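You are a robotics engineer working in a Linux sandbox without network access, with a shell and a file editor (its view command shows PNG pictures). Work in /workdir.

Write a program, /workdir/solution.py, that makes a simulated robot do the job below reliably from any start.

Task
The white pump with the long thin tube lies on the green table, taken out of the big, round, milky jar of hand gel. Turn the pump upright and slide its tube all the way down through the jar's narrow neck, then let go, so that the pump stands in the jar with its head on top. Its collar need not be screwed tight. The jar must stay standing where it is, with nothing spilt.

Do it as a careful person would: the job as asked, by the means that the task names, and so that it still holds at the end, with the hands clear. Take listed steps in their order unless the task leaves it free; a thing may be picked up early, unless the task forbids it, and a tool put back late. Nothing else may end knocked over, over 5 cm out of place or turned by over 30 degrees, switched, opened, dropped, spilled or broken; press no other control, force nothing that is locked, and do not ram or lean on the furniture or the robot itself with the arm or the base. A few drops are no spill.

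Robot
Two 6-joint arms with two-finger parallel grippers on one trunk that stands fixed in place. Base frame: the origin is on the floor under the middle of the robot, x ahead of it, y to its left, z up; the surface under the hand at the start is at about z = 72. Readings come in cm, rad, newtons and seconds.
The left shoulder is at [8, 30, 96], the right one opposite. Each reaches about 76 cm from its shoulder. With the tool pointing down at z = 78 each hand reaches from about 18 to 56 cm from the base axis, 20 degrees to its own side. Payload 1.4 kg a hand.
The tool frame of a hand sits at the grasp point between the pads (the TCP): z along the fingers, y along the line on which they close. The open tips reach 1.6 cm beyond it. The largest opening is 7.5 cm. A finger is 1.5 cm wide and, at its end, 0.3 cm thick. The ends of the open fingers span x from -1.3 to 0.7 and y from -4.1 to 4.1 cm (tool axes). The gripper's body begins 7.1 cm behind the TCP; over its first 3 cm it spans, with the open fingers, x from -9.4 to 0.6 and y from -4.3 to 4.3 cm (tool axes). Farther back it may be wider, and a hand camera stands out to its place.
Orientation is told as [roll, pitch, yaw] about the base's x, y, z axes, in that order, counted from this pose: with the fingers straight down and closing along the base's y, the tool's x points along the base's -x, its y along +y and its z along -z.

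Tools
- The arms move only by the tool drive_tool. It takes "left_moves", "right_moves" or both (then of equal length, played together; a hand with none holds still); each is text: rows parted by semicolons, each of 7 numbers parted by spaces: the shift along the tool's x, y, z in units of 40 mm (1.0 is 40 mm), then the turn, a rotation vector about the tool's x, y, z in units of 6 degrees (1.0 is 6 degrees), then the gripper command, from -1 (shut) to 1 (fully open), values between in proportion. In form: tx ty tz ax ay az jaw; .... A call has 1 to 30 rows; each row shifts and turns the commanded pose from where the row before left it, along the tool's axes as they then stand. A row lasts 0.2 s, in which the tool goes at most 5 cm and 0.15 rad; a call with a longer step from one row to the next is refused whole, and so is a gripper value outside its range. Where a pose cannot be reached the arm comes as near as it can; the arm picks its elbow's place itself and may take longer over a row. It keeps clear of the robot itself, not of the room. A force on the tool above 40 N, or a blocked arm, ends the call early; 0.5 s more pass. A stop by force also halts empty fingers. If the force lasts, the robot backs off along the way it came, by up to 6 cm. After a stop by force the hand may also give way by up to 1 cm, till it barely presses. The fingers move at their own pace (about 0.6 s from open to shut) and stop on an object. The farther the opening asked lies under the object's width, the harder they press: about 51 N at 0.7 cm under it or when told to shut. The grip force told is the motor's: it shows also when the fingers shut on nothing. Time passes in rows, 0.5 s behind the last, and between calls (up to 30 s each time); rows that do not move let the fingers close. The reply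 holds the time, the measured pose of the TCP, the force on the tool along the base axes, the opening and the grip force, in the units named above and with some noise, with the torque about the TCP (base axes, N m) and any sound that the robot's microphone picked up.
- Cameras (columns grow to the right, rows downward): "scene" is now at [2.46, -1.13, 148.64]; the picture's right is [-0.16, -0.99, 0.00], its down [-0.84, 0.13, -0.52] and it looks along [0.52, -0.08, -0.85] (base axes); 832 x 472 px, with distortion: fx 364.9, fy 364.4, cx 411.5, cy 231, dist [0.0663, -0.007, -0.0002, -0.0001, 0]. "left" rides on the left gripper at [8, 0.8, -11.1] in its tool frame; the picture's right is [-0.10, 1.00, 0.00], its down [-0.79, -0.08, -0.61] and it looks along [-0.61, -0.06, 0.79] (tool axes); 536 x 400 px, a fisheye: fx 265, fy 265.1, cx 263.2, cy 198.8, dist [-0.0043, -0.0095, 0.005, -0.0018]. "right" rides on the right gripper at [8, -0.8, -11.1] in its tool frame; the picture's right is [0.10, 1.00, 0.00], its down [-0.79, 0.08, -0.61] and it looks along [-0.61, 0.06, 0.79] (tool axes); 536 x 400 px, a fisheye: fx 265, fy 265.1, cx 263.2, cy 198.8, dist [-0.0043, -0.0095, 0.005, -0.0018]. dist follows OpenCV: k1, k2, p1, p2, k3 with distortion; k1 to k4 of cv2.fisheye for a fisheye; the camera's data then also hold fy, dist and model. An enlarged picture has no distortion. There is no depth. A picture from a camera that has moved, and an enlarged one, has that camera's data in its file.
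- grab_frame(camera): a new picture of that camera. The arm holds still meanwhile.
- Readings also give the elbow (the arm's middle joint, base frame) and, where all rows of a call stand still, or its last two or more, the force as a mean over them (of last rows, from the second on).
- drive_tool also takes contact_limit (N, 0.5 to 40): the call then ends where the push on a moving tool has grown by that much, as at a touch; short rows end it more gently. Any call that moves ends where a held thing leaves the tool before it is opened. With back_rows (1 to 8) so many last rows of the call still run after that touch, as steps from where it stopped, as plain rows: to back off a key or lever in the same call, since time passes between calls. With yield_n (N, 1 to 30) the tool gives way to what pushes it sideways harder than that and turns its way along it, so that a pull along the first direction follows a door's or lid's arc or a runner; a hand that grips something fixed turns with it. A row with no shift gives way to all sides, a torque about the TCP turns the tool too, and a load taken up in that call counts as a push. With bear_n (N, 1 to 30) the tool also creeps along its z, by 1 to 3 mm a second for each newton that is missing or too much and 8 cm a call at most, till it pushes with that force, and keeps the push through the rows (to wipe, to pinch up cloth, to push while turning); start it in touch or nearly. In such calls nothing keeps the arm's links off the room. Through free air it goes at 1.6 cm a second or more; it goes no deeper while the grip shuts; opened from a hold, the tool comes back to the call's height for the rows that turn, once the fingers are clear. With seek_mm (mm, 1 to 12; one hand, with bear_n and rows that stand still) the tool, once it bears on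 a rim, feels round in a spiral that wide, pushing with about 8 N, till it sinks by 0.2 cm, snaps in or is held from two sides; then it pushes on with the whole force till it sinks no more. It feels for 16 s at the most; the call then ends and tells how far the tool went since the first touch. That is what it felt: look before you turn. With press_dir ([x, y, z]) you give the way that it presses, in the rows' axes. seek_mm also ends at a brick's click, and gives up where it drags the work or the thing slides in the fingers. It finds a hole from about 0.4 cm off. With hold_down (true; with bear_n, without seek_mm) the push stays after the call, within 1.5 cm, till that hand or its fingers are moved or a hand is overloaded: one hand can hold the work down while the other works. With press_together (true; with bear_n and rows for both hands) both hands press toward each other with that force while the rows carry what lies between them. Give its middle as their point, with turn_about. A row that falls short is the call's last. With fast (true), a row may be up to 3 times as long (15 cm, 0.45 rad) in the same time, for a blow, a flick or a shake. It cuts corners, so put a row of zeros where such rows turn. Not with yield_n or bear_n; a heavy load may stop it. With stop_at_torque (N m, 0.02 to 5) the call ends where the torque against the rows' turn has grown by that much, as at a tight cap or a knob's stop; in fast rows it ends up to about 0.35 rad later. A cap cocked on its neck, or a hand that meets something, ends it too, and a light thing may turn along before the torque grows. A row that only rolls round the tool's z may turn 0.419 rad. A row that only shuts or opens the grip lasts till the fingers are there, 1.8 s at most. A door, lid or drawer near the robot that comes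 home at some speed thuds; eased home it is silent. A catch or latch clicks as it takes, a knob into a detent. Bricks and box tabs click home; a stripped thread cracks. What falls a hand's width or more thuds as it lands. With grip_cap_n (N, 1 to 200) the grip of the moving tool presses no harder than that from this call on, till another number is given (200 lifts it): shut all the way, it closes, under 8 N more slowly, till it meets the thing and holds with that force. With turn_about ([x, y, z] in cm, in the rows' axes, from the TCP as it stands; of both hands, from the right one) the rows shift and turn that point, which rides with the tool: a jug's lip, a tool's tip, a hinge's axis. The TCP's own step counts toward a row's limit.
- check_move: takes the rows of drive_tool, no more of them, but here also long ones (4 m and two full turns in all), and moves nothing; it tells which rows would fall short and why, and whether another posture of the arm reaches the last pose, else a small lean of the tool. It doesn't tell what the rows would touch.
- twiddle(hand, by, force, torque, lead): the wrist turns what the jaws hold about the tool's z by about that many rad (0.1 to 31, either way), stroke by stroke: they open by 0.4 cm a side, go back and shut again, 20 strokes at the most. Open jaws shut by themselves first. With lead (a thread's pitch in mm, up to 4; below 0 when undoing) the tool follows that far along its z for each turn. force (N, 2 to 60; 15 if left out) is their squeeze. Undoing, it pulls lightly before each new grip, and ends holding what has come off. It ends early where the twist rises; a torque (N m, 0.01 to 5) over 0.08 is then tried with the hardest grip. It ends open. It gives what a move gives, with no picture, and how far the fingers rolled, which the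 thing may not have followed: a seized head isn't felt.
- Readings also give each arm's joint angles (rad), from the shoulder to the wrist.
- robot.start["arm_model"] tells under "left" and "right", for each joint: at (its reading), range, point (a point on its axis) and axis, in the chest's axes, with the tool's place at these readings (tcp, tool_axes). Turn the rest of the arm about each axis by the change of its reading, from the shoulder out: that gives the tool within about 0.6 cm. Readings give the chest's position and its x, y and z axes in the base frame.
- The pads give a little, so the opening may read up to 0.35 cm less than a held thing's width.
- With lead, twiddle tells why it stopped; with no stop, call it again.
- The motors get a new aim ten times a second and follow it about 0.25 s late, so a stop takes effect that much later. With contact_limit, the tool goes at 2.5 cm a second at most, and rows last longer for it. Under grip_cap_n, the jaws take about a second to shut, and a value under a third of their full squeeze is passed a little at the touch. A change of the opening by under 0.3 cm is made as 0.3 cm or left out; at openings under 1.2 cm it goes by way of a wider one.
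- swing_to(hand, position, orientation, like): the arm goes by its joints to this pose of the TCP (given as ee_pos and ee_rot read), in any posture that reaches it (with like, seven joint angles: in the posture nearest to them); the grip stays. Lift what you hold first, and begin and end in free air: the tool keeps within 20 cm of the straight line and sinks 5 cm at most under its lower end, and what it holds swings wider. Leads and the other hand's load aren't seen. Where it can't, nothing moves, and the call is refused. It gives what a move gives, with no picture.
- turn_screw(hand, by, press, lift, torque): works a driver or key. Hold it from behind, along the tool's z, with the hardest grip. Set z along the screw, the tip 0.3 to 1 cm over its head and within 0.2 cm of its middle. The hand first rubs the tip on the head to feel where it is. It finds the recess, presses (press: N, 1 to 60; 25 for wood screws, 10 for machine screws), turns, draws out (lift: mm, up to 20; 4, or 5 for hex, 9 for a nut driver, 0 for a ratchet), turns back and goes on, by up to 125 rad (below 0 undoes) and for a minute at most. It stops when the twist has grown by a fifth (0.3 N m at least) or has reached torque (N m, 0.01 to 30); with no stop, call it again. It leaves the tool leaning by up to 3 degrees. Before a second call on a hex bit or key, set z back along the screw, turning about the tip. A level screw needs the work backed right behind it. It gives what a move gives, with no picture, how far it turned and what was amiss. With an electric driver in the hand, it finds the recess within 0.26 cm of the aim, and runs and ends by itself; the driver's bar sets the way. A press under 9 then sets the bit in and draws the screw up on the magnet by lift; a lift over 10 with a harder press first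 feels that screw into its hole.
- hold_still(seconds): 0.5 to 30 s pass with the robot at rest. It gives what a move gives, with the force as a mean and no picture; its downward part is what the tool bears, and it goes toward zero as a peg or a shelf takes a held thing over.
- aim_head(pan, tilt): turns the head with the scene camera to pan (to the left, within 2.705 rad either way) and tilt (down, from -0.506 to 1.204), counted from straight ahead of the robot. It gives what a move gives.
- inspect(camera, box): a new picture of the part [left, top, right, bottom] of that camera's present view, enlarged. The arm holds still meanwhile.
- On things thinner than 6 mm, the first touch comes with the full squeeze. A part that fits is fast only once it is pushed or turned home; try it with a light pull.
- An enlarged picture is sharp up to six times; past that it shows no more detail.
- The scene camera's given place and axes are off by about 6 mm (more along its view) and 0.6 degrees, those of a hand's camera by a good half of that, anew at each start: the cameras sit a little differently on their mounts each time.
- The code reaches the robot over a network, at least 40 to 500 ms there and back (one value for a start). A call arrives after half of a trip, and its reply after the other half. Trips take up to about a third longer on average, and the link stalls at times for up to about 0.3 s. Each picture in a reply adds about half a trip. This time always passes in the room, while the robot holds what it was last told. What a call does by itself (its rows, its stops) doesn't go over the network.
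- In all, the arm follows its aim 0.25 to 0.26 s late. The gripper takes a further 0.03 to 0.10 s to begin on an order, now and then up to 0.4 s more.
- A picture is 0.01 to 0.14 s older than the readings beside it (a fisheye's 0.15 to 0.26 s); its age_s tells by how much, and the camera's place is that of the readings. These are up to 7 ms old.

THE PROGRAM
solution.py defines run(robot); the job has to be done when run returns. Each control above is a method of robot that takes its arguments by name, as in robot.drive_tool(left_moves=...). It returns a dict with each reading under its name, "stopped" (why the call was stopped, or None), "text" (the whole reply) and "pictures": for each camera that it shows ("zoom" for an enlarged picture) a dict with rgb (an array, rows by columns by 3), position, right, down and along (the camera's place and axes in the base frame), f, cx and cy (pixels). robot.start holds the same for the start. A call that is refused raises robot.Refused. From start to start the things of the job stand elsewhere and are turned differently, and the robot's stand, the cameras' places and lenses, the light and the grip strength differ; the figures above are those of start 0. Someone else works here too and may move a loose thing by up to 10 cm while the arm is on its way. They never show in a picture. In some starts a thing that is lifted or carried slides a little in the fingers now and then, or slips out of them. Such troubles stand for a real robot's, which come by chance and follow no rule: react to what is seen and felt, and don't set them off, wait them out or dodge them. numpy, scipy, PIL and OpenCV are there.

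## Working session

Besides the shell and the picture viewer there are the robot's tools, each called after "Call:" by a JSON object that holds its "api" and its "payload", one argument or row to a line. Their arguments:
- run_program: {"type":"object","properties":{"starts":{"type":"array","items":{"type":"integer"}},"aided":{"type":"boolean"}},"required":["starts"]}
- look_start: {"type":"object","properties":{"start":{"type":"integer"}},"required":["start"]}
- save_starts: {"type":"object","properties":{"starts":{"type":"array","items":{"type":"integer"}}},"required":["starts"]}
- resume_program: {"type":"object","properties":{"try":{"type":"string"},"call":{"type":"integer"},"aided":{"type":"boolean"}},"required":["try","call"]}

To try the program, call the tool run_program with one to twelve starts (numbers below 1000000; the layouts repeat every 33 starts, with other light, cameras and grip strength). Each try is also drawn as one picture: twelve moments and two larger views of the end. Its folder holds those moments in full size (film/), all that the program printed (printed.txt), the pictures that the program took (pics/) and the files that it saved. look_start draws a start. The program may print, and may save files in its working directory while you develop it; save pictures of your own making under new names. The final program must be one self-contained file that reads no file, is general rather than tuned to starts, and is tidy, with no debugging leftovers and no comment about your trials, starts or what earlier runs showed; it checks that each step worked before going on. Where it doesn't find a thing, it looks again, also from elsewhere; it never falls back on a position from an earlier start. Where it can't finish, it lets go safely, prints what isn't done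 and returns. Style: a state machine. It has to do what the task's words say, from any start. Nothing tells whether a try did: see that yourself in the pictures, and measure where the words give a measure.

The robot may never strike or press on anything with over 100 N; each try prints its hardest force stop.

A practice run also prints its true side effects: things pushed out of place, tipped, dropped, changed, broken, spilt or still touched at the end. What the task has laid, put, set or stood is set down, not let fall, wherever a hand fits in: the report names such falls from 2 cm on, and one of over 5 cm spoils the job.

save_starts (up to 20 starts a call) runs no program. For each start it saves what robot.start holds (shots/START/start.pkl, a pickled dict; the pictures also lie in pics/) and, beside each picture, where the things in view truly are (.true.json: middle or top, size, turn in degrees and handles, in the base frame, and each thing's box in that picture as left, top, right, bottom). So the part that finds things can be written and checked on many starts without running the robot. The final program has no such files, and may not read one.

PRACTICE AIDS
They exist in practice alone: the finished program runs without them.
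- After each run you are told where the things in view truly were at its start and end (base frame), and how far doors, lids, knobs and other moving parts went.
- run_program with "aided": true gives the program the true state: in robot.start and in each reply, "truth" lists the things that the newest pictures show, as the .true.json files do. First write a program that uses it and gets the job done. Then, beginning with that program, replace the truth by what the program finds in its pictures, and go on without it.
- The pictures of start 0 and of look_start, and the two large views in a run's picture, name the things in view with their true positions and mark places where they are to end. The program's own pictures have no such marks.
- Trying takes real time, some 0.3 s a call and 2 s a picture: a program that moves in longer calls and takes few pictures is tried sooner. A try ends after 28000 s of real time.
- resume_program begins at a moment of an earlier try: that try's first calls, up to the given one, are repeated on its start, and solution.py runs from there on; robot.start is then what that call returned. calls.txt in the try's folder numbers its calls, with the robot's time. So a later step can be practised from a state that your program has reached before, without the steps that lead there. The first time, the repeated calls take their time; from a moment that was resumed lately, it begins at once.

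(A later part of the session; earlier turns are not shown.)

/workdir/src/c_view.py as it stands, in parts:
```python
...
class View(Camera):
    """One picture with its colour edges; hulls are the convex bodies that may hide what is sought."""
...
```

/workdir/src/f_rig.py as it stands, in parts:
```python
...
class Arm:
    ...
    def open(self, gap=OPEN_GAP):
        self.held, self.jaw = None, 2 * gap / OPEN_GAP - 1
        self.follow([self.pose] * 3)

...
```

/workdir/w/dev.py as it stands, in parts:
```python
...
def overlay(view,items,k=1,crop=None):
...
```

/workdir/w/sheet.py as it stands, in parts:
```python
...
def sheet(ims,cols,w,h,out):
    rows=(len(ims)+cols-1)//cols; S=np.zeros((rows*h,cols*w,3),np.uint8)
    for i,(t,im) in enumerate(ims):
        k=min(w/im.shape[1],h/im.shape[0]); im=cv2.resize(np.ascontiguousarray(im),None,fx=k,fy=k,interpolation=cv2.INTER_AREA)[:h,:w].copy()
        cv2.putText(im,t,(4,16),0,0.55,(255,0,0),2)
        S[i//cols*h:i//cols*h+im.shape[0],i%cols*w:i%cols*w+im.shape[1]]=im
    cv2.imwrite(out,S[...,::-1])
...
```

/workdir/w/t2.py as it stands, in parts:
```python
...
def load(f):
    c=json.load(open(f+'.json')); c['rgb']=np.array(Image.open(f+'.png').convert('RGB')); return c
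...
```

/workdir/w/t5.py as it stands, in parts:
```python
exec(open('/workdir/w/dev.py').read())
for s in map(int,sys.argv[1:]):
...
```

View /workdir/runs/006_start0/film.png

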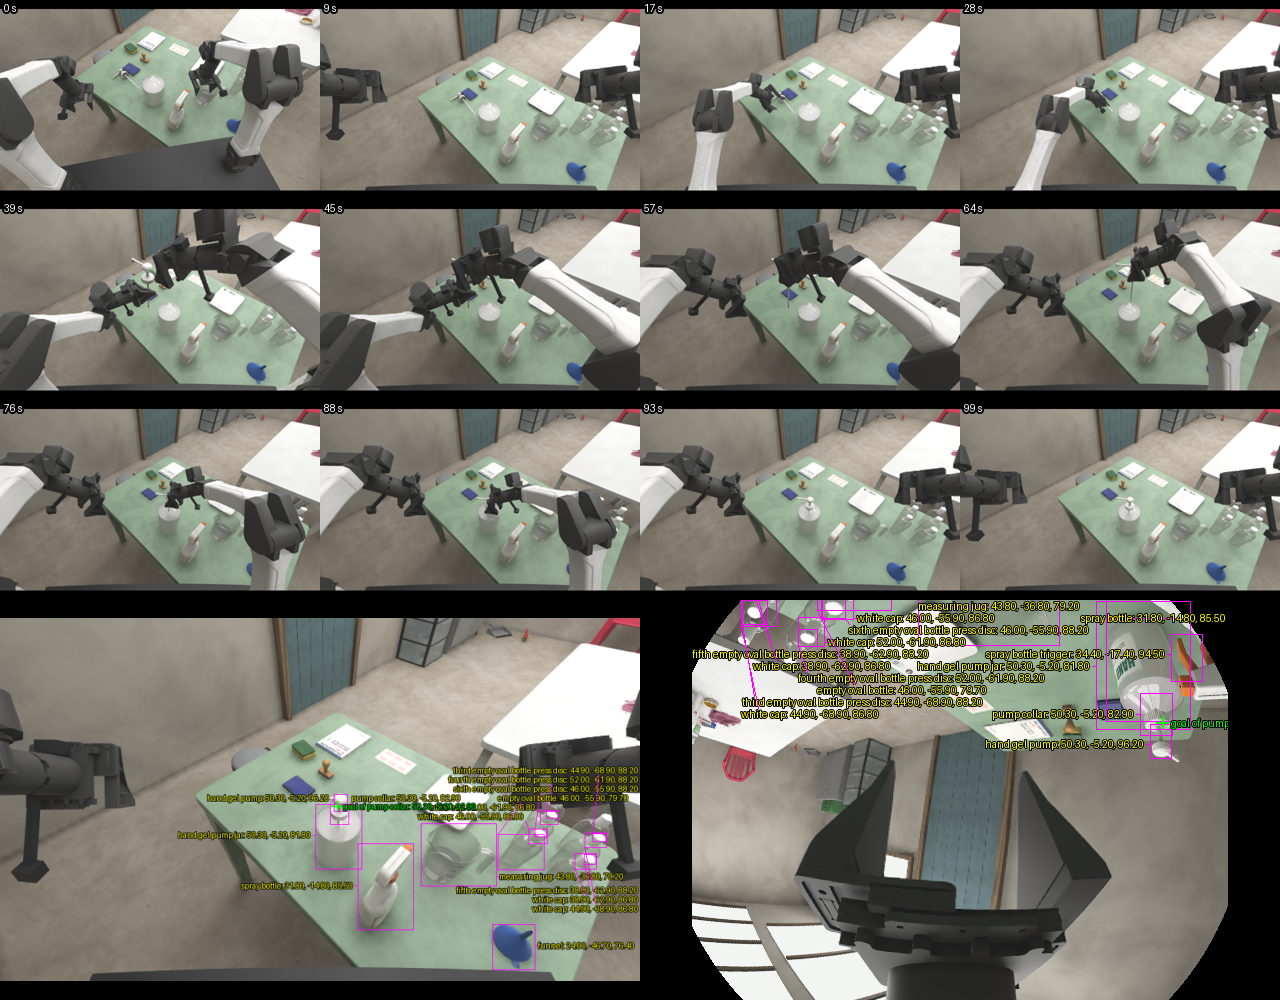

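Call:
{"api": "run_program", "payload": {
  "starts": [1,6,16,21,22,28],
  "aided": true
}}

```text
start 1: the program ran to its end; ended at 66 s after 46 calls; force stops 0; side effects: gel jar/cap is still touched; picture: runs/007_start1/film.png
truly, at the start (base frame, cm): pump collar middle [63.7, 7.9, 75.9], turned 78.0 degrees; hand gel pump jar middle [74.0, -11.6, 81.8], turned 99.0 degrees; measuring jug middle [43.8, -36.8, 79.2], turned -105.0 degrees; spray bottle trigger middle [34.4, -17.4, 94.5], turned to -0.0 degrees (shut 0.0, open 20.0); spray bottle middle [31.8, -14.8, 85.5], turned 135.0 degrees; sixth empty oval bottle press disc middle [46.0, -55.9, 88.2], turned to 0.0 degrees (shut 0.0, open 22.0); white cap middle [46.0, -55.9, 86.8], turned 65.0 degrees; funnel middle [24.0, -46.7, 76.4], turned 165.0 degrees; empty oval bottle middle [46.0, -55.9, 79.7], turned 65.0 degrees; fourth empty oval bottle press disc middle [52.0, -61.9, 88.2], turned to 0.0 degrees (shut 0.0, open 22.0); white cap middle [52.0, -61.9, 86.8], turned 51.0 degrees; empty oval bottle middle [38.9, -62.9, 79.7], turned 58.0 degrees; empty oval bottle middle [52.0, -61.9, 79.7], turned 51.0 degrees; kitchen scale middle [70.0, -47.4, 72.9], turned 45.0 degrees; hand gel spout middle [72.6, 18.5, 72.8], turned to -0.0 degrees (shut -180.0, open 180.0); empty oval bottle middle [44.9, -68.9, 79.7], turned 44.0 degrees
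truly, at the end (base frame, cm): pump collar middle [52.7, -1.4, 102.8], turned -147.0 degrees; hand gel pump jar middle [74.0, -11.6, 81.8], turned 99.0 degrees; hand gel pump middle [56.0, -6.6, 114.6], slid to -0.0 (shut 0.0, open 2.5); hand gel spout middle [53.8, -3.3, 116.9], turned to -0.0 degrees (shut -180.0, open 180.0); spray bottle middle [31.8, -14.8, 85.5], turned 135.0 degrees; blue ink pad middle [77.3, 7.6, 72.6], turned 133.0 degrees; measuring jug middle [43.8, -36.8, 79.2], turned -105.0 degrees; rubber stamp middle [84.9, -2.8, 75.9], turned 45.0 degrees
truly, parts that move: spray bottle trigger turns from 0 (shut) to 20 (open) degrees: -0 at the start, -0 to -0 on the way, -0 at the end; sixth empty oval bottle press disc turns from 0 (shut) to 22 (open) degrees: 0 at the start, 0 to 0 on the way, 0 at the end; fourth empty oval bottle press disc turns from 0 (shut) to 22 (open) degrees: 0 at the start, 0 to 0 on the way, 0 at the end; hand gel spout turns from -180 (shut) to 180 (open) degrees: -0 at the start, -0 to -0 on the way, -0 at the end; second empty oval bottle press disc turns from 0 (shut) to 22 (open) degrees: -0 at the start, -0 to -0 on the way, -0 at the end; fifth empty oval bottle press disc turns from 0 (shut) to 22 (open) degrees: -0 at the start, -0 to -0 on the way, -0 at the end; third empty oval bottle press disc turns from 0 (shut) to 22 (open) degrees: 0 at the start, 0 to 0 on the way, 0 at the end; hand gel pump slides from 0 (shut) to 25 (open) mm: -0 at the start, -0 to -0 on the way, -0 at the end
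STATE survey t 0.0 call 0 gaps 7.52 7.52
  0 c7 see_jar J m=0.70 d=[-0.42  0.03  0.47] 0.8deg 0.5s
  1 c8 see_lying_pump P m=0.77 d=[ 0.21 -0.02 -0.56] 3.3deg 0.5s
  2 c8 see_lying_pump P m=0.58 d=[-0.05  0.07  0.08] 6.1deg 0.2s
  jar [ 72.43 -10.71] true [ 74.  -11.6  72. ] pump [71.15 13.23 73.79] [ 0.84  0.51 -0.17] grasp [-11.     0.09  -0.7    0.36   0.  ] dip 0 az 45
STATE pick t 9.3 call 8 gaps 7.52 7.52
  3 c11 see_from_hand P m=0.67 d=[ 0.57 -0.94  0.09] 2.1deg err [ 0.14 -0.3  -0.43] 2.3 0.7s
  4 c14 see_from_hand P m=0.66 d=[0.33 0.1  0.04] 2.6deg err [ 0.47 -0.2  -0.39] 4.7 0.4s
STATE offer t 29.3 call 18 gaps 0.4 7.52
STATE take t 41.0 call 22 gaps 0.4 7.52
  5 c23 see_from_hand P m=0.32 d=[4.03 1.71 1.02] 15.8deg err [2.7  4.61 2.07] 12.4 1.1s
STATE take t 44.1 call 25 gaps 0.4 7.52
  6 c26 see_from_hand P m=0.33 d=[3.85 0.98 0.86] 14.6deg err [2.51 3.92 1.89] 13.1 1.0s
STATE take t 47.3 call 28 gaps 0.4 7.52
  7 c29 see_from_hand P m=0.33 d=[3.88 1.09 0.97] 14.3deg err [2.64 4.03 2.  ] 13.3 1.1s
STATE take t 50.6 call 31 gaps 0.4 7.52
  8 c32 see_from_hand P m=0.33 d=[3.65 0.24 0.67] 18.3deg err [2.41 3.18 1.69] 10.6 1.0s
STATE take t 53.7 call 34 gaps 0.4 7.52
  9 c35 see_from_hand P m=0.33 d=[3.89 0.78 0.94] 16.7deg err [2.65 3.71 1.97] 11.6 1.0s
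STATE take t 56.8 call 37 gaps 0.4 7.52
  10 c38 see_from_hand P m=0.34 d=[3.84 0.81 0.95] 17.0deg err [2.6  3.75 1.98] 11.7 1.7s
STATE take t 59.9 call 40 gaps 0.4 7.52
  11 c41 see_from_hand P m=0.32 d=[3.89 1.15 1.2 ] 15.8deg err [2.65 4.09 2.22] 12.8 1.0s
STATE take t 63.0 call 43 gaps 0.4 7.52
  12 c44 see_from_hand P m=0.33 d=[3.96 1.15 1.13] 15.9deg err [2.72 4.08 2.16] 12.2 1.0s
Not done: the step 'take' failed too often

start 6: the program ran to its end; ended at 328 s after 328 calls; force stops 0; side effects: gel jar/cap is still touched; picture: runs/007_start6/film.png
truly, at the start (base frame, cm): pump collar middle [60.4, 11.7, 75.9], turned 78.0 degrees; hand gel pump jar middle [43.5, -1.6, 81.8], turned 138.0 degrees; measuring jug middle [40.3, -33.2, 79.2], turned -105.0 degrees; sixth empty oval bottle press disc middle [42.4, -52.3, 88.2], turned to 0.0 degrees (shut 0.0, open 22.0); white cap middle [42.4, -52.3, 86.8], turned 65.0 degrees; spray bottle middle [28.3, -11.3, 85.5], turned 135.0 degrees; empty oval bottle middle [42.4, -52.3, 79.7], turned 65.0 degrees; funnel middle [20.5, -43.1, 76.4], turned 165.0 degrees; fourth empty oval bottle press disc middle [48.4, -58.3, 88.2], turned to 0.0 degrees (shut 0.0, open 22.0); white cap middle [48.4, -58.3, 86.8], turned 51.0 degrees; empty oval bottle middle [48.4, -58.3, 79.7], turned 51.0 degrees; empty oval bottle middle [35.4, -59.4, 79.7], turned 58.0 degrees; kitchen scale middle [66.5, -43.8, 72.9], turned 45.0 degrees; hand gel spout middle [69.4, 22.4, 72.8], turned to -0.0 degrees (shut -180.0, open 180.0); empty oval bottle middle [41.4, -65.4, 79.7], turned 44.0 degrees; hand gel pump middle [71.7, 18.4, 73.7], slid to -0.0 (shut 0.0, open 2.5)
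truly, at the end (base frame, cm): pump collar middle [43.4, -2.0, 95.3], turned 35.0 degrees; hand gel pump jar middle [43.5, -1.6, 81.8], turned 138.0 degrees; hand gel pump middle [43.3, -2.5, 108.6], slid to -0.0 (shut 0.0, open 2.5); hand gel spout middle [45.9, -6.3, 108.6], turned to -0.0 degrees (shut -180.0, open 180.0); spray bottle trigger middle [30.9, -13.9, 94.5], turned to -0.0 degrees (shut 0.0, open 20.0); spray bottle middle [28.3, -11.3, 85.5], turned 135.0 degrees; measuring jug middle [40.3, -33.2, 79.2], turned -105.0 degrees
truly, parts that move: sixth empty oval bottle press disc turns from 0 (shut) to 22 (open) degrees: 0 at the start, 0 to 0 on the way, 0 at the end; fourth empty oval bottle press disc turns from 0 (shut) to 22 (open) degrees: 0 at the start, 0 to 0 on the way, 0 at the end; hand gel spout turns from -180 (shut) to 180 (open) degrees: -0 at the start, -0 to -0 on the way, -0 at the end; hand gel pump slides from 0 (shut) to 25 (open) mm: -0 at the start, -0 to -0 on the way, -0 at the end; second empty oval bottle press disc turns from 0 (shut) to 22 (open) degrees: -0 at the start, -0 to -0 on the way, -0 at the end; fifth empty oval bottle press disc turns from 0 (shut) to 22 (open) degrees: -0 at the start, -0 to -0 on the way, -0 at the end; third empty oval bottle press disc turns from 0 (shut) to 22 (open) degrees: 0 at the start, 0 to 0 on the way, 0 at the end; spray bottle trigger turns from 0 (shut) to 20 (open) degrees: -0 at the start, -0 to -0 on the way, -0 at the end
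ight 317.3 None ['right hand out of reach, approached as far as the arm can: row 1 (row 1: the arm would meet the other arm; short by 0.9 cm and 0.017 rad)'] [42.7, -1.86, 104.14] gap 4.58
   ! 316 right 318.3 None ['right hand out of reach, approached as far as the arm can: row 1 (row 1: the arm would meet the other arm; short by 1.0 cm and 0.017 rad)'] [42.7, -1.86, 104.14] gap 4.58
   ! 317 right 319.3 None ['right hand out of reach, approached as far as the arm can: row 1 (row 1: the arm would meet the other arm; short by 0.9 cm and 0.017 rad)'] [42.69, -1.88, 104.13] gap 4.58
  170 c318 view_by_jar J m=0.53 d=[-0.    0.    0.01] 0.0deg 0.2s
  171 c319 view_by_jar J m=0.73 d=[-0.01 -0.   -0.01] 0.0deg 0.1s
  172 c319 see_over_jar P m=0.67 d=[-0.01  0.04  0.05] 0.4deg per [0.39 0.68] rel [-0.28 -0.49 33.02] [-0.01 -0.1 ] ERR [-0.11  0.25  0.42] [ 0.   -0.07] 0.4s
   ! 320 right 321.7 None ['right hand out of reach, approached as far as the arm can: row 1 (row 1: the arm would meet the other arm; short by 0.9 cm and 0.0 rad)'] [42.69, -1.87, 104.13] gap 4.58
   ! 321 right 322.6 None ['right hand out of reach, approached as far as the arm can: row 1 (row 1: the arm would meet the other arm; short by 0.9 cm and 0.0 rad)'] [42.69, -1.87, 104.13] gap 4.58
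  173 c322 view_by_jar J m=0.53 d=[-0.    0.    0.01] 0.0deg 0.2s
  174 c323 view_by_jar J m=0.73 d=[-0.01 -0.02 -0.01] 0.0deg 0.2s
  175 c323 see_over_jar P m=0.68 d=[-0.01  0.   -0.03] 0.9deg per [0.38 0.69] rel [-0.29 -0.47 32.99] [-0.   -0.12] ERR [-0.12  0.27  0.4 ] [ 0.   -0.08] 0.5s
   ! 324 right 325.1 None ['right hand out of reach, approached as far as the arm can: row 1 (row 1: the arm would meet the other arm; short by 1.0 cm and 0.017 rad)'] [42.69, -1.87, 104.13] gap 4.58
   ! 325 right 326.1 None ['right hand out of reach, approached as far as the arm can: row 1 (row 1: the arm would meet the other arm; short by 1.0 cm and 0.017 rad)'] [42.69, -1.87, 104.13] gap 4.58
   ! 326 right 327.1 None ['right hand out of reach, approached as far as the arm can: row 1 (row 1: the arm would meet the other arm; short by 1.0 cm and 0.017 rad)'] [42.69, -1.87, 104.13] gap 4.58
  176 c327 view_by_jar J m=0.54 d=[-0.   -0.    0.01] 0.0deg 0.2s
  177 c328 view_by_jar J m=0.74 d=[-0.01 -0.01 -0.02] 0.0deg 0.2s
  178 c328 see_over_jar P m=0.69 d=[-0.01  0.02  0.03] 0.1deg per [0.37 0.7 ] rel [-0.3  -0.46 33.02] [-0.01 -0.12] ERR [-0.13  0.29  0.43] [ 0.   -0.08] 0.5s
Not done: the step 'seat' failed too often

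start 16: the program ran to its end; ended at 117 s after 70 calls; force stops 0; side effects: gel jar/cap is still touched; picture: runs/007_start16/film.png
truly, at the start (base frame, cm): pump collar middle [59.4, 16.0, 75.9], turned 122.0 degrees; hand gel pump jar middle [60.5, -6.3, 81.8], turned -85.0 degrees; spray bottle middle [53.0, -23.0, 85.5], turned 180.0 degrees; spray bottle trigger middle [56.7, -23.0, 94.5], turned to -0.0 degrees (shut 0.0, open 20.0); hand gel spout middle [58.3, 29.8, 72.8], turned to -0.0 degrees (shut -180.0, open 180.0); hand gel pump middle [62.7, 28.6, 73.7], slid to -0.0 (shut 0.0, open 2.5); blue ink pad middle [69.2, 25.0, 72.6], turned 179.0 degrees; measuring jug middle [77.0, -30.0, 79.2], turned -60.0 degrees; funnel middle [70.0, -51.0, 76.4], turned -150.0 degrees
truly, at the end (base frame, cm): pump collar middle [60.4, -6.2, 84.3], turned 63.0 degrees; hand gel pump jar middle [60.5, -6.3, 81.8], turned -85.0 degrees; hand gel pump middle [60.5, -6.9, 97.5], slid to -0.0 (shut 0.0, open 2.5); hand gel spout middle [64.7, -9.0, 97.5], turned to -0.0 degrees (shut -180.0, open 180.0); spray bottle trigger middle [56.7, -23.0, 94.5], turned to -0.0 degrees (shut 0.0, open 20.0); spray bottle middle [53.0, -23.0, 85.5], turned 180.0 degrees; measuring jug middle [77.0, -30.0, 79.2], turned -60.0 degrees; blue ink pad middle [69.2, 25.0, 72.6], turned 179.0 degrees; rubber stamp middle [82.0, 23.0, 75.9], turned 90.0 degrees
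truly, parts that move: spray bottle trigger turns from 0 (shut) to 20 (open) degrees: -0 at the start, -0 to -0 on the way, -0 at the end; hand gel spout turns from -180 (shut) to 180 (open) degrees: -0 at the start, -0 to -0 on the way, -0 at the end; hand gel pump slides from 0 (shut) to 25 (open) mm: -0 at the start, -0 to -0 on the way, -0 at the end
ee_from_hand P m=0.67 d=[0.51 0.27 0.35] 4.3deg err [ 1.03  0.36 -0.28] 5.6 0.3s
  7 c30 see_from_hand P m=0.63 d=[-0.22  0.15  0.23] 0.2deg err [ 0.81  0.5  -0.05] 5.5 0.5s
  8 c37 see_from_hand P m=0.65 d=[-0.13 -0.1  -0.01] 0.4deg err [ 0.76  0.38 -0.13] 5.6 2.6s
  held [-0.64  0.02 -0.43] [-0.97 -0.   -0.26] planned [-0.92  0.   -0.25] [-0.97  0.   -0.26]
STATE hover t 67.9 call 37 gaps 4.46 4.46
  9 c40 view_by_jar J m=0.65 d=[-0.81 -0.66  0.14] 2.1deg 0.6s
STATE aim t 81.7 call 42 gaps 7.45 4.46
  10 c43 view_by_jar J m=0.74 d=[-0.02  0.02 -0.01] 0.0deg 0.3s
  11 c44 view_by_jar J m=0.67 d=[ 0.05 -0.17 -0.05] 0.1deg 0.2s
  12 c44 see_over_jar P m=0.62 d=[-0.31  0.12  0.29] 3.9deg per [0.53 0.6 ] rel [-0.44  0.15 42.18] [0.03 0.05] ERR [ 0.05 -0.17  0.3 ] [ 0.01 -0.02] 1.0s
  13 c47 view_by_jar J m=0.74 d=[ 0.   -0.01  0.01] 0.0deg 0.2s
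  14 c48 view_by_jar J m=0.67 d=[ 0.03 -0.09 -0.06] 0.1deg 0.2s
  15 c48 see_over_jar P m=0.58 d=[-0.22  0.16  0.09] 0.8deg per [0.42 0.58] rel [-0.23  0.14 40.38] [-0.01 -0.  ] ERR [-0.03 -0.2   0.38] [-0.01 -0.02] 0.4s
STATE lower t 87.1 call 48 gaps 7.45 4.46
  16 c50 view_by_jar J m=0.77 d=[-0.01  0.01  0.01] 0.0deg 0.2s
  17 c51 view_by_jar J m=0.68 d=[ 0.04 -0.03 -0.02] 0.1deg 0.2s
  18 c51 see_over_jar P m=0.60 d=[ 0.08 -0.2   0.03] 0.6deg per [0.3  0.63] rel [ 0.07 -0.29 36.09] [-0.01 -0.01] ERR [ 0.07 -0.43  0.39] [-0.01 -0.03] 0.4s
  19 c53 view_by_jar J m=0.53 d=[ 0.01 -0.02 -0.01] 0.0deg 0.2s
  20 c54 view_by_jar J m=0.64 d=[ 0.03 -0.06 -0.02] 0.1deg 0.1s
  21 c54 see_over_jar P m=0.49 d=[-0.02  0.47  0.23] 1.8deg per [0.   0.49] rel [ 0.08  0.5  29.64] [0.   0.01] ERR [-0.05  0.33  0.64] [ 0.01 -0.  ] 0.4s
  22 c56 view_by_jar J m=0.44 d=[-0.03 -0.02  0.02] 0.0deg 0.2s
  23 c57 view_by_jar J m=0.59 d=[0.01 0.04 0.06] 0.1deg 0.2s
  24 c57 see_over_jar P m=0.48 d=[-0.13  0.16 -0.26] 0.3deg per [0.   0.48] rel [-0.15  0.3  21.97] [-0.    0.01] ERR [-0.15  0.33  0.37] [-0. -0.] 0.4s
STATE seat t 100.6 call 57 gaps 7.45 4.46
  25 c62 view_by_jar J m=0.43 d=[-0.02 -0.01  0.02] 0.1deg 0.2s
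  26 c63 view_by_jar J m=0.57 d=[-0.   -0.01  0.01] 0.1deg 0.2s
  27 c63 see_over_jar P m=0.52 d=[ 0.11  0.02 -0.13] 2.8deg per [0.   0.52] rel [ 0.06  0.   21.57] [-0.01  0.05] ERR [-0.04  0.3   0.27] [-0.01  0.05] 0.3s
  28 c68 view_by_jar J m=0.39 d=[-0.03  0.    0.05] 0.1deg 0.2s
STATE refind_jar t 113.9 call 68 gaps 7.45 4.46
  29 c70 see_jar J m=0.30 d=[-0.53 -0.47  0.39] 1.0deg 0.2s
Not done: the jar was lost from sight

start 21: the program ran to its end; ended at 208 s after 221 calls; force stops 1, the hardest at 40 N; side effects: gel jar/cap is still touched; picture: runs/007_start21/film.png
truly, at the start (base frame, cm): pump collar middle [60.3, 11.6, 75.9], turned 78.0 degrees; hand gel pump jar middle [46.2, -11.4, 81.8], turned 38.0 degrees; measuring jug middle [40.3, -33.2, 79.2], turned -105.0 degrees; sixth empty oval bottle press disc middle [42.4, -52.3, 88.2], turned to 0.0 degrees (shut 0.0, open 22.0); white cap middle [42.4, -52.3, 86.8], turned 65.0 degrees; spray bottle middle [28.3, -11.3, 85.5], turned 135.0 degrees; empty oval bottle middle [42.4, -52.3, 79.7], turned 65.0 degrees; funnel middle [20.5, -43.1, 76.4], turned 165.0 degrees; fourth empty oval bottle press disc middle [48.4, -58.3, 88.2], turned to 0.0 degrees (shut 0.0, open 22.0); white cap middle [48.4, -58.3, 86.8], turned 51.0 degrees; white cap middle [35.4, -59.4, 86.8], turned 58.0 degrees; empty oval bottle middle [48.4, -58.3, 79.7], turned 51.0 degrees; empty oval bottle middle [35.4, -59.4, 79.7], turned 58.0 degrees; kitchen scale middle [66.5, -43.8, 72.9], turned 45.0 degrees; hand gel spout middle [69.3, 22.2, 72.8], turned to -0.0 degrees (shut -180.0, open 180.0); white cap middle [41.4, -65.4, 86.8], turned 44.0 degrees
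truly, at the end (base frame, cm): pump collar middle [46.1, -11.6, 82.9], turned 147.0 degrees; hand gel pump jar middle [46.1, -11.6, 81.8], turned 38.0 degrees; hand gel pump middle [46.1, -11.6, 96.2], slid to -0.0 (shut 0.0, open 2.5); hand gel spout middle [48.6, -7.6, 96.4], turned to 0.0 degrees (shut -180.0, open 180.0); spray bottle trigger middle [30.9, -13.9, 94.5], turned to -0.0 degrees (shut 0.0, open 20.0); spray bottle middle [28.3, -11.3, 85.5], turned 135.0 degrees; measuring jug middle [40.3, -33.2, 79.2], turned -105.0 degrees; blue ink pad middle [73.7, 11.2, 72.6], turned 134.0 degrees; rubber stamp middle [81.3, 0.7, 75.9], turned 45.0 degrees; kitchen scale middle [66.5, -43.8, 72.9], turned 45.0 degrees; empty oval bottle middle [42.4, -52.3, 79.7], turned 65.0 degrees; funnel middle [20.5, -43.1, 76.4], turned 165.0 degrees
truly, parts that move: sixth empty oval bottle press disc turns from 0 (shut) to 22 (open) degrees: 0 at the start, 0 to 0 on the way, 0 at the end; fourth empty oval bottle press disc turns from 0 (shut) to 22 (open) degrees: 0 at the start, 0 to 0 on the way, 0 at the end; hand gel spout turns from -180 (shut) to 180 (open) degrees: -0 at the start, -0 to -0 on the way, 0 at the end; second empty oval bottle press disc turns from 0 (shut) to 22 (open) degrees: -0 at the start, -0 to -0 on the way, -0 at the end; fifth empty oval bottle press disc turns from 0 (shut) to 22 (open) degrees: -0 at the start, -0 to -0 on the way, -0 at the end; third empty oval bottle press disc turns from 0 (shut) to 22 (open) degrees: 0 at the start, 0 to 0 on the way, 0 at the end; spray bottle trigger turns from 0 (shut) to 20 (open) degrees: -0 at the start, -0 to -0 on the way, -0 at the end; hand gel pump slides from 0 (shut) to 25 (open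) mm: -0 at the start, -0 to -0 on the way, -0 at the end
01  0.01  0.26] [0.01 0.01] 0.4s
   ! 201 right 193.0 None ['stops so far: 1, the hardest at 40 N'] [46.96, -10.73, 93.05] gap 4.59
   ! 202 right 193.8 None ['stops so far: 1, the hardest at 40 N'] [46.89, -10.73, 92.97] gap 4.59
   ! 203 right 194.8 None ['stops so far: 1, the hardest at 40 N'] [46.65, -10.68, 92.85] gap 4.59
   ! 204 right 195.6 None ['stops so far: 1, the hardest at 40 N'] [46.69, -10.73, 92.83] gap 4.59
  110 c205 view_by_jar J m=0.49 d=[ 0.01 -0.   -0.01] 0.0deg 0.2s
  111 c206 view_by_jar J m=0.74 d=[0.01 0.   0.  ] 0.0deg 0.2s
  112 c206 see_over_jar P m=0.58 d=[-0.07  0.15 -0.01] 0.1deg per [0.52 0.6 ] rel [-0.2   0.18 21.89] [ 0.   -0.01] ERR [0.04 0.02 0.29] [0.02 0.01] 0.6s
   ! 207 right 197.6 None ['stops so far: 1, the hardest at 40 N'] [46.73, -10.91, 92.68] gap 4.59
   ! 208 right 198.4 None ['stops so far: 1, the hardest at 40 N'] [46.81, -10.87, 92.76] gap 4.59
   ! 209 right 199.2 None ['stops so far: 1, the hardest at 40 N'] [46.9, -10.94, 92.91] gap 4.59
   ! 210 right 200.0 None ['stops so far: 1, the hardest at 40 N'] [47.11, -10.9, 93.01] gap 4.59
  113 c211 view_by_jar J m=0.49 d=[-0.01 -0.01 -0.01] 0.0deg 0.2s
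  114 c212 view_by_jar J m=0.73 d=[-0.01  0.   -0.  ] 0.0deg 0.3s
  115 c212 see_over_jar P m=0.59 d=[0.02 0.   0.01] 0.2deg per [0.51 0.62] rel [ 0.23  0.02 22.08] [-0.01  0.  ] ERR [0.04 0.02 0.28] [0.01 0.  ] 0.8s
   ! 213 right 202.5 None ['stops so far: 1, the hardest at 40 N'] [47.18, -10.79, 92.39] gap 4.59
   ! 214 right 203.5 None ['stops so far: 1, the hardest at 40 N'] [47.14, -10.66, 92.35] gap 4.59
  116 c215 view_by_jar J m=0.47 d=[ 0.02  0.02 -0.01] 0.1deg 0.2s
  117 c216 view_by_jar J m=0.72 d=[ 0.02 -0.03 -0.03] 0.0deg 0.2s
  118 c216 see_over_jar P m=0.56 d=[ 0.07 -0.11  0.15] 0.0deg per [0.54 0.55] rel [ 0.31  0.11 21.56] [-0.03 -0.03] ERR [0.02 0.02 0.28] [0.01 0.01] 0.9s
   ! 217 right 205.7 None ['stops so far: 1, the hardest at 40 N'] [47.09, -10.77, 92.3] gap 4.59
   ! 218 right 206.5 None ['stops so far: 1, the hardest at 40 N'] [46.66, -10.91, 91.44] gap 4.59
   ! 219 right 207.5 None ['stops so far: 1, the hardest at 40 N'] [46.77, -11.07, 91.43] gap 4.59
  119 c220 view_by_jar J m=0.55 d=[-0.25 -0.15  0.06] 0.3deg 0.3s
  120 c221 view_by_jar J m=0.59 d=[-0.14 -0.06 -0.06] 0.4deg 0.2s
  121 c221 see_over_jar P m=0.58 d=[ 0.01  0.24 -0.  ] 2.0deg per [0.47 0.63] rel [ 0.01  0.01 20.66] [ 0.   -0.01] ERR [0.01 0.01 0.46] [ 0.   -0.01] 0.5s
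Not done: the step 'seat' failed too often

start 22: the program ran to its end; ended at 174 s after 146 calls; force stops 0; side effects: gel jar/cap is still touched; picture: runs/007_start22/film.png
truly, at the start (base frame, cm): pump collar middle [59.9, 12.6, 75.9], turned 74.0 degrees; hand gel pump jar middle [42.6, -3.2, 81.8], turned -10.0 degrees; measuring jug middle [40.3, -33.2, 79.2], turned -105.0 degrees; sixth empty oval bottle press disc middle [42.4, -52.3, 88.2], turned to 0.0 degrees (shut 0.0, open 22.0); white cap middle [42.4, -52.3, 86.8], turned 65.0 degrees; spray bottle middle [28.3, -11.3, 85.5], turned 135.0 degrees; empty oval bottle middle [42.4, -52.3, 79.7], turned 65.0 degrees; funnel middle [20.5, -43.1, 76.4], turned 165.0 degrees; fourth empty oval bottle press disc middle [48.4, -58.3, 88.2], turned to 0.0 degrees (shut 0.0, open 22.0); white cap middle [48.4, -58.3, 86.8], turned 51.0 degrees; empty oval bottle middle [48.4, -58.3, 79.7], turned 51.0 degrees; empty oval bottle middle [35.4, -59.4, 79.7], turned 58.0 degrees; kitchen scale middle [66.5, -43.8, 72.9], turned 45.0 degrees; hand gel spout middle [69.6, 22.6, 72.8], turned to -0.0 degrees (shut -180.0, open 180.0); empty oval bottle middle [41.4, -65.4, 79.7], turned 44.0 degrees; hand gel pump middle [71.6, 18.5, 73.7], slid to -0.0 (shut 0.0, open 2.5)
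truly, at the end (base frame, cm): pump collar middle [41.6, -2.0, 102.5], turned 149.0 degrees; hand gel pump jar middle [42.6, -3.2, 81.8], turned -10.0 degrees; hand gel pump middle [45.7, 1.3, 114.7], slid to -0.0 (shut 0.0, open 2.5); hand gel spout middle [47.7, 5.2, 113.2], turned to -0.0 degrees (shut -180.0, open 180.0); spray bottle trigger middle [30.9, -13.9, 94.5], turned to -0.0 degrees (shut 0.0, open 20.0); spray bottle middle [28.3, -11.3, 85.5], turned 135.0 degrees
truly, parts that move: sixth empty oval bottle press disc turns from 0 (shut) to 22 (open) degrees: 0 at the start, 0 to 0 on the way, 0 at the end; fourth empty oval bottle press disc turns from 0 (shut) to 22 (open) degrees: 0 at the start, 0 to 0 on the way, 0 at the end; hand gel spout turns from -180 (shut) to 180 (open) degrees: -0 at the start, -0 to -0 on the way, -0 at the end; hand gel pump slides from 0 (shut) to 25 (open) mm: -0 at the start, -0 to -0 on the way, -0 at the end; second empty oval bottle press disc turns from 0 (shut) to 22 (open) degrees: -0 at the start, -0 to -0 on the way, -0 at the end; fifth empty oval bottle press disc turns from 0 (shut) to 22 (open) degrees: -0 at the start, -0 to -0 on the way, -0 at the end; third empty oval bottle press disc turns from 0 (shut) to 22 (open) degrees: 0 at the start, 0 to 0 on the way, 0 at the end; spray bottle trigger turns from 0 (shut) to 20 (open) degrees: -0 at the start, -0 to -0 on the way, -0 at the end
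eg 0.2s
  67 c120 see_over_jar P m=0.29 d=[ 0.38  2.36 -1.1 ] 8.8deg per [0.26 0.33] rel [ 0.45  2.39 40.32] [0.07 0.14] ERR [-1.29 -1.14  0.65] [-0.23 -0.11] 1.0s
  68 c121 see_from_hand P m=0.68 d=[-0.02  0.06  0.03] 0.2deg err [-1.23  0.62  1.71] 2.6 1.7s
  69 c122 view_by_jar J m=0.75 d=[ 0.   -0.01 -0.02] 0.0deg 0.2s
  70 c123 view_by_jar J m=0.76 d=[ 0.03  0.01 -0.02] 0.0deg 0.1s
  71 c123 see_over_jar P m=0.27 d=[-3.28 -0.12 -0.92] 1.7deg per [0.19 0.38] rel [-3.23 -0.04 40.54] [-0.03 -0.  ] ERR [-4.97 -3.57  0.86] [-0.32 -0.25] 1.0s
  72 c124 see_from_hand P m=0.68 d=[ 0.   -0.01  0.01] 0.0deg err [-1.23  0.61  1.71] 2.5 2.1s
STATE hover t 146.6 call 124 gaps 7.5 4.53
  73 c127 view_by_jar J m=0.77 d=[-1.41  0.73 -1.06] 4.9deg 0.5s
STATE aim t 157.9 call 129 gaps 7.5 4.53
  74 c130 view_by_jar J m=0.75 d=[0.   0.01 0.  ] 0.0deg 0.2s
  75 c131 view_by_jar J m=0.76 d=[-0.06  0.   -0.03] 0.0deg 0.1s
  76 c131 see_over_jar P m=0.27 d=[-0.57  2.17 -1.24] 8.0deg per [0.23 0.31] rel [-0.57  2.12 40.6 ] [-0.    0.14] ERR [-2.23 -1.33  0.43] [-0.3  -0.11] 1.0s
  77 c132 see_from_hand P m=0.68 d=[ 0.04 -0.06  0.01] 0.1deg err [-1.17  0.52  1.62] 2.7 1.8s
  78 c133 view_by_jar J m=0.76 d=[ 0.   -0.   -0.01] 0.0deg 0.2s
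  79 c134 view_by_jar J m=0.76 d=[-0.01 -0.02 -0.03] 0.0deg 0.2s
  80 c134 see_over_jar P m=0.26 d=[-3.19  0.01 -1.17] 1.2deg per [0.17 0.39] rel [-3.15 -0.1  40.68] [-0.02 -0.01] ERR [-4.82 -3.55  0.52] [-0.31 -0.26] 1.0s
  81 c135 see_from_hand P m=0.67 d=[ 0.01 -0.    0.01] 0.0deg err [-1.16  0.52  1.62] 2.7 2.3s
STATE hover t 157.9 call 135 gaps 7.5 4.53
  82 c138 view_by_jar J m=0.77 d=[-1.42  0.73 -1.02] 4.9deg 0.4s
STATE aim t 168.9 call 140 gaps 7.5 4.53
  83 c141 view_by_jar J m=0.75 d=[ 0.  0. -0.] 0.0deg 0.2s
  84 c142 view_by_jar J m=0.77 d=[-0.07  0.   -0.04] 0.0deg 0.1s
  85 c142 see_over_jar P m=0.29 d=[ 0.41  2.3  -1.22] 9.2deg per [0.26 0.32] rel [ 0.52  2.43 39.84] [0.08 0.15] ERR [-1.31 -1.12  0.79] [-0.23 -0.11] 0.9s
  86 c143 see_from_hand P m=0.67 d=[ 0.   -0.01 -0.19] 0.2deg err [-1.27  0.66  1.73] 2.5 1.6s
  87 c144 view_by_jar J m=0.74 d=[-0.01 -0.   -0.  ] 0.0deg 0.2s
  88 c145 view_by_jar J m=0.77 d=[-0.01 -0.02 -0.02] 0.0deg 0.2s
  89 c145 see_over_jar P m=0.28 d=[0.42 2.73 0.39] 9.6deg per [0.24 0.32] rel [ 0.58  2.89 41.27] [0.07 0.16] ERR [-1.22 -0.64  2.21] [-0.23 -0.09] 1.0s
  90 c146 see_from_hand P m=0.68 d=[-0.02 -0.01  0.01] 0.1deg err [-1.26  0.66  1.73] 2.3 1.8s
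Not done: the step 'hover' failed too often

start 28: the program ran to its end; ended at 76 s after 51 calls; force stops 0; side effects: gel jar/cap is still touched; picture: runs/007_start28/film.png
truly, at the start (base frame, cm): pump collar middle [48.7, 6.0, 75.9], turned 120.0 degrees; hand gel pump jar middle [64.1, -0.5, 81.8], turned -166.0 degrees; spray bottle trigger middle [46.7, -33.0, 94.5], turned to -0.0 degrees (shut 0.0, open 20.0); spray bottle middle [43.0, -33.0, 85.5], turned 180.0 degrees; hand gel spout middle [48.2, 19.9, 72.8], turned to -0.0 degrees (shut -180.0, open 180.0); measuring jug middle [67.0, -40.0, 79.2], turned -60.0 degrees; hand gel pump middle [52.6, 18.5, 73.7], slid to -0.0 (shut 0.0, open 2.5); blue ink pad middle [59.3, 15.0, 72.6], turned 178.0 degrees; funnel middle [60.0, -61.0, 76.4], turned -150.0 degrees; sponge middle [75.0, 29.0, 73.6]; white cap middle [82.0, -52.0, 86.8], turned 110.0 degrees; rubber stamp middle [72.0, 13.0, 75.9], turned 90.0 degrees; empty oval bottle middle [82.0, -52.0, 79.7], turned 110.0 degrees
truly, at the end (base frame, cm): pump collar middle [43.4, 0.1, 104.7], turned -140.0 degrees; hand gel pump jar middle [64.1, -0.5, 81.8], turned -166.0 degrees; hand gel pump middle [49.3, -8.0, 113.4], slid to -0.0 (shut 0.0, open 2.5); hand gel spout middle [47.2, -6.0, 117.0], turned to -0.0 degrees (shut -180.0, open 180.0); spray bottle trigger middle [46.7, -33.0, 94.5], turned to -0.0 degrees (shut 0.0, open 20.0); spray bottle middle [43.0, -33.0, 85.5], turned 180.0 degrees; blue ink pad middle [59.3, 15.0, 72.6], turned 178.0 degrees; rubber stamp middle [72.0, 13.0, 75.9], turned 90.0 degrees
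truly, parts that move: spray bottle trigger turns from 0 (shut) to 20 (open) degrees: -0 at the start, -0 to -0 on the way, -0 at the end; hand gel spout turns from -180 (shut) to 180 (open) degrees: -0 at the start, -0 to -0 on the way, -0 at the end; hand gel pump slides from 0 (shut) to 25 (open) mm: -0 at the start, -0 to -0 on the way, -0 at the end
STATE survey t 0.0 call 0 gaps 7.51 7.51
  0 c7 see_jar J m=0.64 d=[-0.25 -0.12  0.32] 0.8deg 0.3s
  1 c8 see_lying_pump P m=0.70 d=[0.08 1.53 0.06] 4.8deg err [ 0.65 -0.06  0.09] 1.6 0.5s
  2 c8 see_lying_pump P m=0.70 d=[ 0.15  1.58 -0.03] 14.2deg err [ 0.72 -0.01 -0.  ] 2.8 0.3s
  jar [63.85 -0.82] true [64.1 -0.5 72. ] pump [52.02 14.71 74.41] [ 0.28  0.95 -0.14] grasp [-8.5   0.   -0.61  0.33  0.  ] dip 15 az 45
STATE pick t 9.9 call 8 gaps 7.51 7.51
  3 c11 see_from_hand P m=0.70 d=[-0.23  0.04 -1.38] 3.3deg err [ 0.41 -0.02 -1.29] 4.7 1.0s
  4 c14 see_from_hand P m=0.65 d=[ 0.79  0.18 -0.12] 0.6deg err [ 1.2   0.16 -1.41] 4.5 0.4s
STATE offer t 31.8 call 19 gaps 0.34 7.51
STATE take t 44.0 call 23 gaps 0.41 7.51
  5 c24 see_from_hand P m=0.29 d=[ 5.01 -3.51  0.03] 12.2deg err [3.56 0.4  1.15] 43.6 1.0s
STATE take t 47.2 call 26 gaps 0.41 7.51
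  6 c27 see_from_hand P m=0.33 d=[ 4.39 -4.2   0.16] 8.7deg err [ 2.96 -0.31  1.33] 45.3 1.0s
STATE take t 50.5 call 29 gaps 0.41 7.51
  7 c30 see_from_hand P m=0.41 d=[ 5.2  -2.86  0.22] 10.3deg err [3.79 1.07 1.43] 45.9 1.0s
STATE take t 53.8 call 32 gaps 0.41 7.51
  8 c33 see_from_hand P m=0.37 d=[ 5.31 -2.73  0.22] 6.1deg err [3.89 1.2  1.43] 46.7 1.1s
STATE take t 57.0 call 35 gaps 0.41 7.51
  9 c36 see_from_hand P m=0.37 d=[ 5.31 -2.92  0.24] 3.5deg err [3.9  1.01 1.45] 47.5 1.2s
STATE take t 60.3 call 38 gaps 0.41 7.51
  10 c39 see_from_hand P m=0.37 d=[ 4.8  -4.03 -0.05] 7.6deg err [ 3.36 -0.08  1.2 ] 45.8 1.0s
STATE take t 63.5 call 41 gaps 0.41 7.51
  11 c42 see_from_hand P m=0.42 d=[ 5.03 -3.51  0.05] 8.2deg err [3.65 0.46 1.27] 46.2 0.9s
  12 c46 see_from_hand P m=0.18 d=[-0.51  0.14 -0.23] 5.2deg err [ 2.23 -0.12  1.52] 45.7 0.3s
STATE take t 72.5 call 48 gaps 0.41 7.51
  13 c49 see_from_hand P m=0.21 d=[ 4.71 -4.1  -0.54] 4.7deg err [ 2.97 -0.52  1.07] 47.3 1.0s
Not done: the step 'take' failed too often
```

```bash
cd /workdir && cat > w/show.py <<'EOF'
# usage: show.py run idx idx ... -> w/out.png  (red = found, blue = expected, yellow = truth)
exec(open('/workdir/w/dev.py').read())
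run=sys.argv[1]; L=pickle.load(open(f'/workdir/runs/{run}/log.pkl','rb'))
ims=[]
for a in sys.argv[2:]:
    e=L[int(a)]
    for d in e['views']:
        v=View(d,d['hulls'])
        k=2 if v.width<600 else 1.3
        im=overlay(v,[(e['drums'],e['args'][0],(0,80,255)),(e['drums'],e['T'],(255,0,0))],k)
        cv2.putText(im,f"{a} {e['who']} {e['m']:.2f}",(10,30),0,1,(255,255,0),2)
        ims.append(im)
n=len(ims); cols=min(n,2 if n<=4 else 3)
sheet(ims,cols,1500//cols if n>1 else 1100,(1500//cols if n>1 else 1100)*3//4,'/workdir/w/out.png')
EOF
cat w/sheet.py; python3 w/show.py 007_start1 3 4 5; cp w/out.png w/o1.png;  python3 w/show.py 007_start28 3 4 5 12; cp w/out.png w/o2.png
```

```text
import pickle,sys,numpy as np,cv2
def sheet(ims,cols,w,h,out):
    rows=(len(ims)+cols-1)//cols; S=np.zeros((rows*h,cols*w,3),np.uint8)
    for i,(t,im) in enumerate(ims):
        k=min(w/im.shape[1],h/im.shape[0]); im=cv2.resize(np.ascontiguousarray(im),None,fx=k,fy=k,interpolation=cv2.INTER_AREA)[:h,:w].copy()
        cv2.putText(im,t,(4,16),0,0.55,(255,0,0),2)
        S[i//cols*h:i//cols*h+im.shape[0],i%cols*w:i%cols*w+im.shape[1]]=im
    cv2.imwrite(out,S[...,::-1])
if __name__=='__main__':
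    L=pickle.load(open(sys.argv[1],'rb'))
    if len(sys.argv)==2: print([(i,l[0],l[1]) for i,l in enumerate(L)])
    else: sheet([(f'{i} {L[i][0]} {L[i][1]}',L[i][2]['rgb']) for i in map(int,sys.argv[5:])],int(sys.argv[2]),int(sys.argv[3]),int(sys.argv[4]),'w/sheet.png')Traceback (most recent call last):
  File "/workdir/w/show.py", line 14, in <module>
    sheet(ims,cols,1500//cols if n>1 else 1100,(1500//cols if n>1 else 1100)*3//4,'/workdir/w/out.png')
    ~~~~~^^^^^^^^^^^^^^^^^^^^^^^^^^^^^^^^^^^^^^^^^^^^^^^^^^^^^^^^^^^^^^^^^^^^^^^^^^^^^^^^^^^^^^^^^^^^^^
  File "/workdir/w/sheet.py", line 4, in sheet
    for i,(t,im) in enumerate(ims):
          ^^^^^^
ValueError: too many values to unpack (expected 2)
cp: cannot stat 'w/out.png': No such file or directory
Traceback (most recent call last):
  File "/workdir/w/show.py", line 14, in <module>
    sheet(ims,cols,1500//cols if n>1 else 1100,(1500//cols if n>1 else 1100)*3//4,'/workdir/w/out.png')
    ~~~~~^^^^^^^^^^^^^^^^^^^^^^^^^^^^^^^^^^^^^^^^^^^^^^^^^^^^^^^^^^^^^^^^^^^^^^^^^^^^^^^^^^^^^^^^^^^^^^
  File "/workdir/w/sheet.py", line 4, in sheet
    for i,(t,im) in enumerate(ims):
          ^^^^^^
ValueError: too many values to unpack (expected 2)
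cp: cannot stat 'w/out.png': No such file or directory
```

View /workdir/w/o1.png

```text
The path /workdir/w/o1.png does not exist. Please provide a valid path.
```

View /workdir/w/o2.png

```text
The path /workdir/w/o2.png does not exist. Please provide a valid path.
```

```bash
cd /workdir && python3 - <<'EOF'
s=open('w/show.py').read()
s=s.replace("""        cv2.putText(im,f"{a} {e['who']} {e['m']:.2f}",(10,30),0,1,(255,255,0),2)
        ims.append(im)""","""        ims.append((f"{a} {e['who']} {e['m']:.2f}",im))""")
open('w/show.py','w').write(s)
EOF
python3 w/show.py 007_start1 3 4 5; cp w/out.png w/o1.png;  python3 w/show.py 007_start28 3 4 5 12; cp w/out.png w/o2.png
```

```text
(no output)
```

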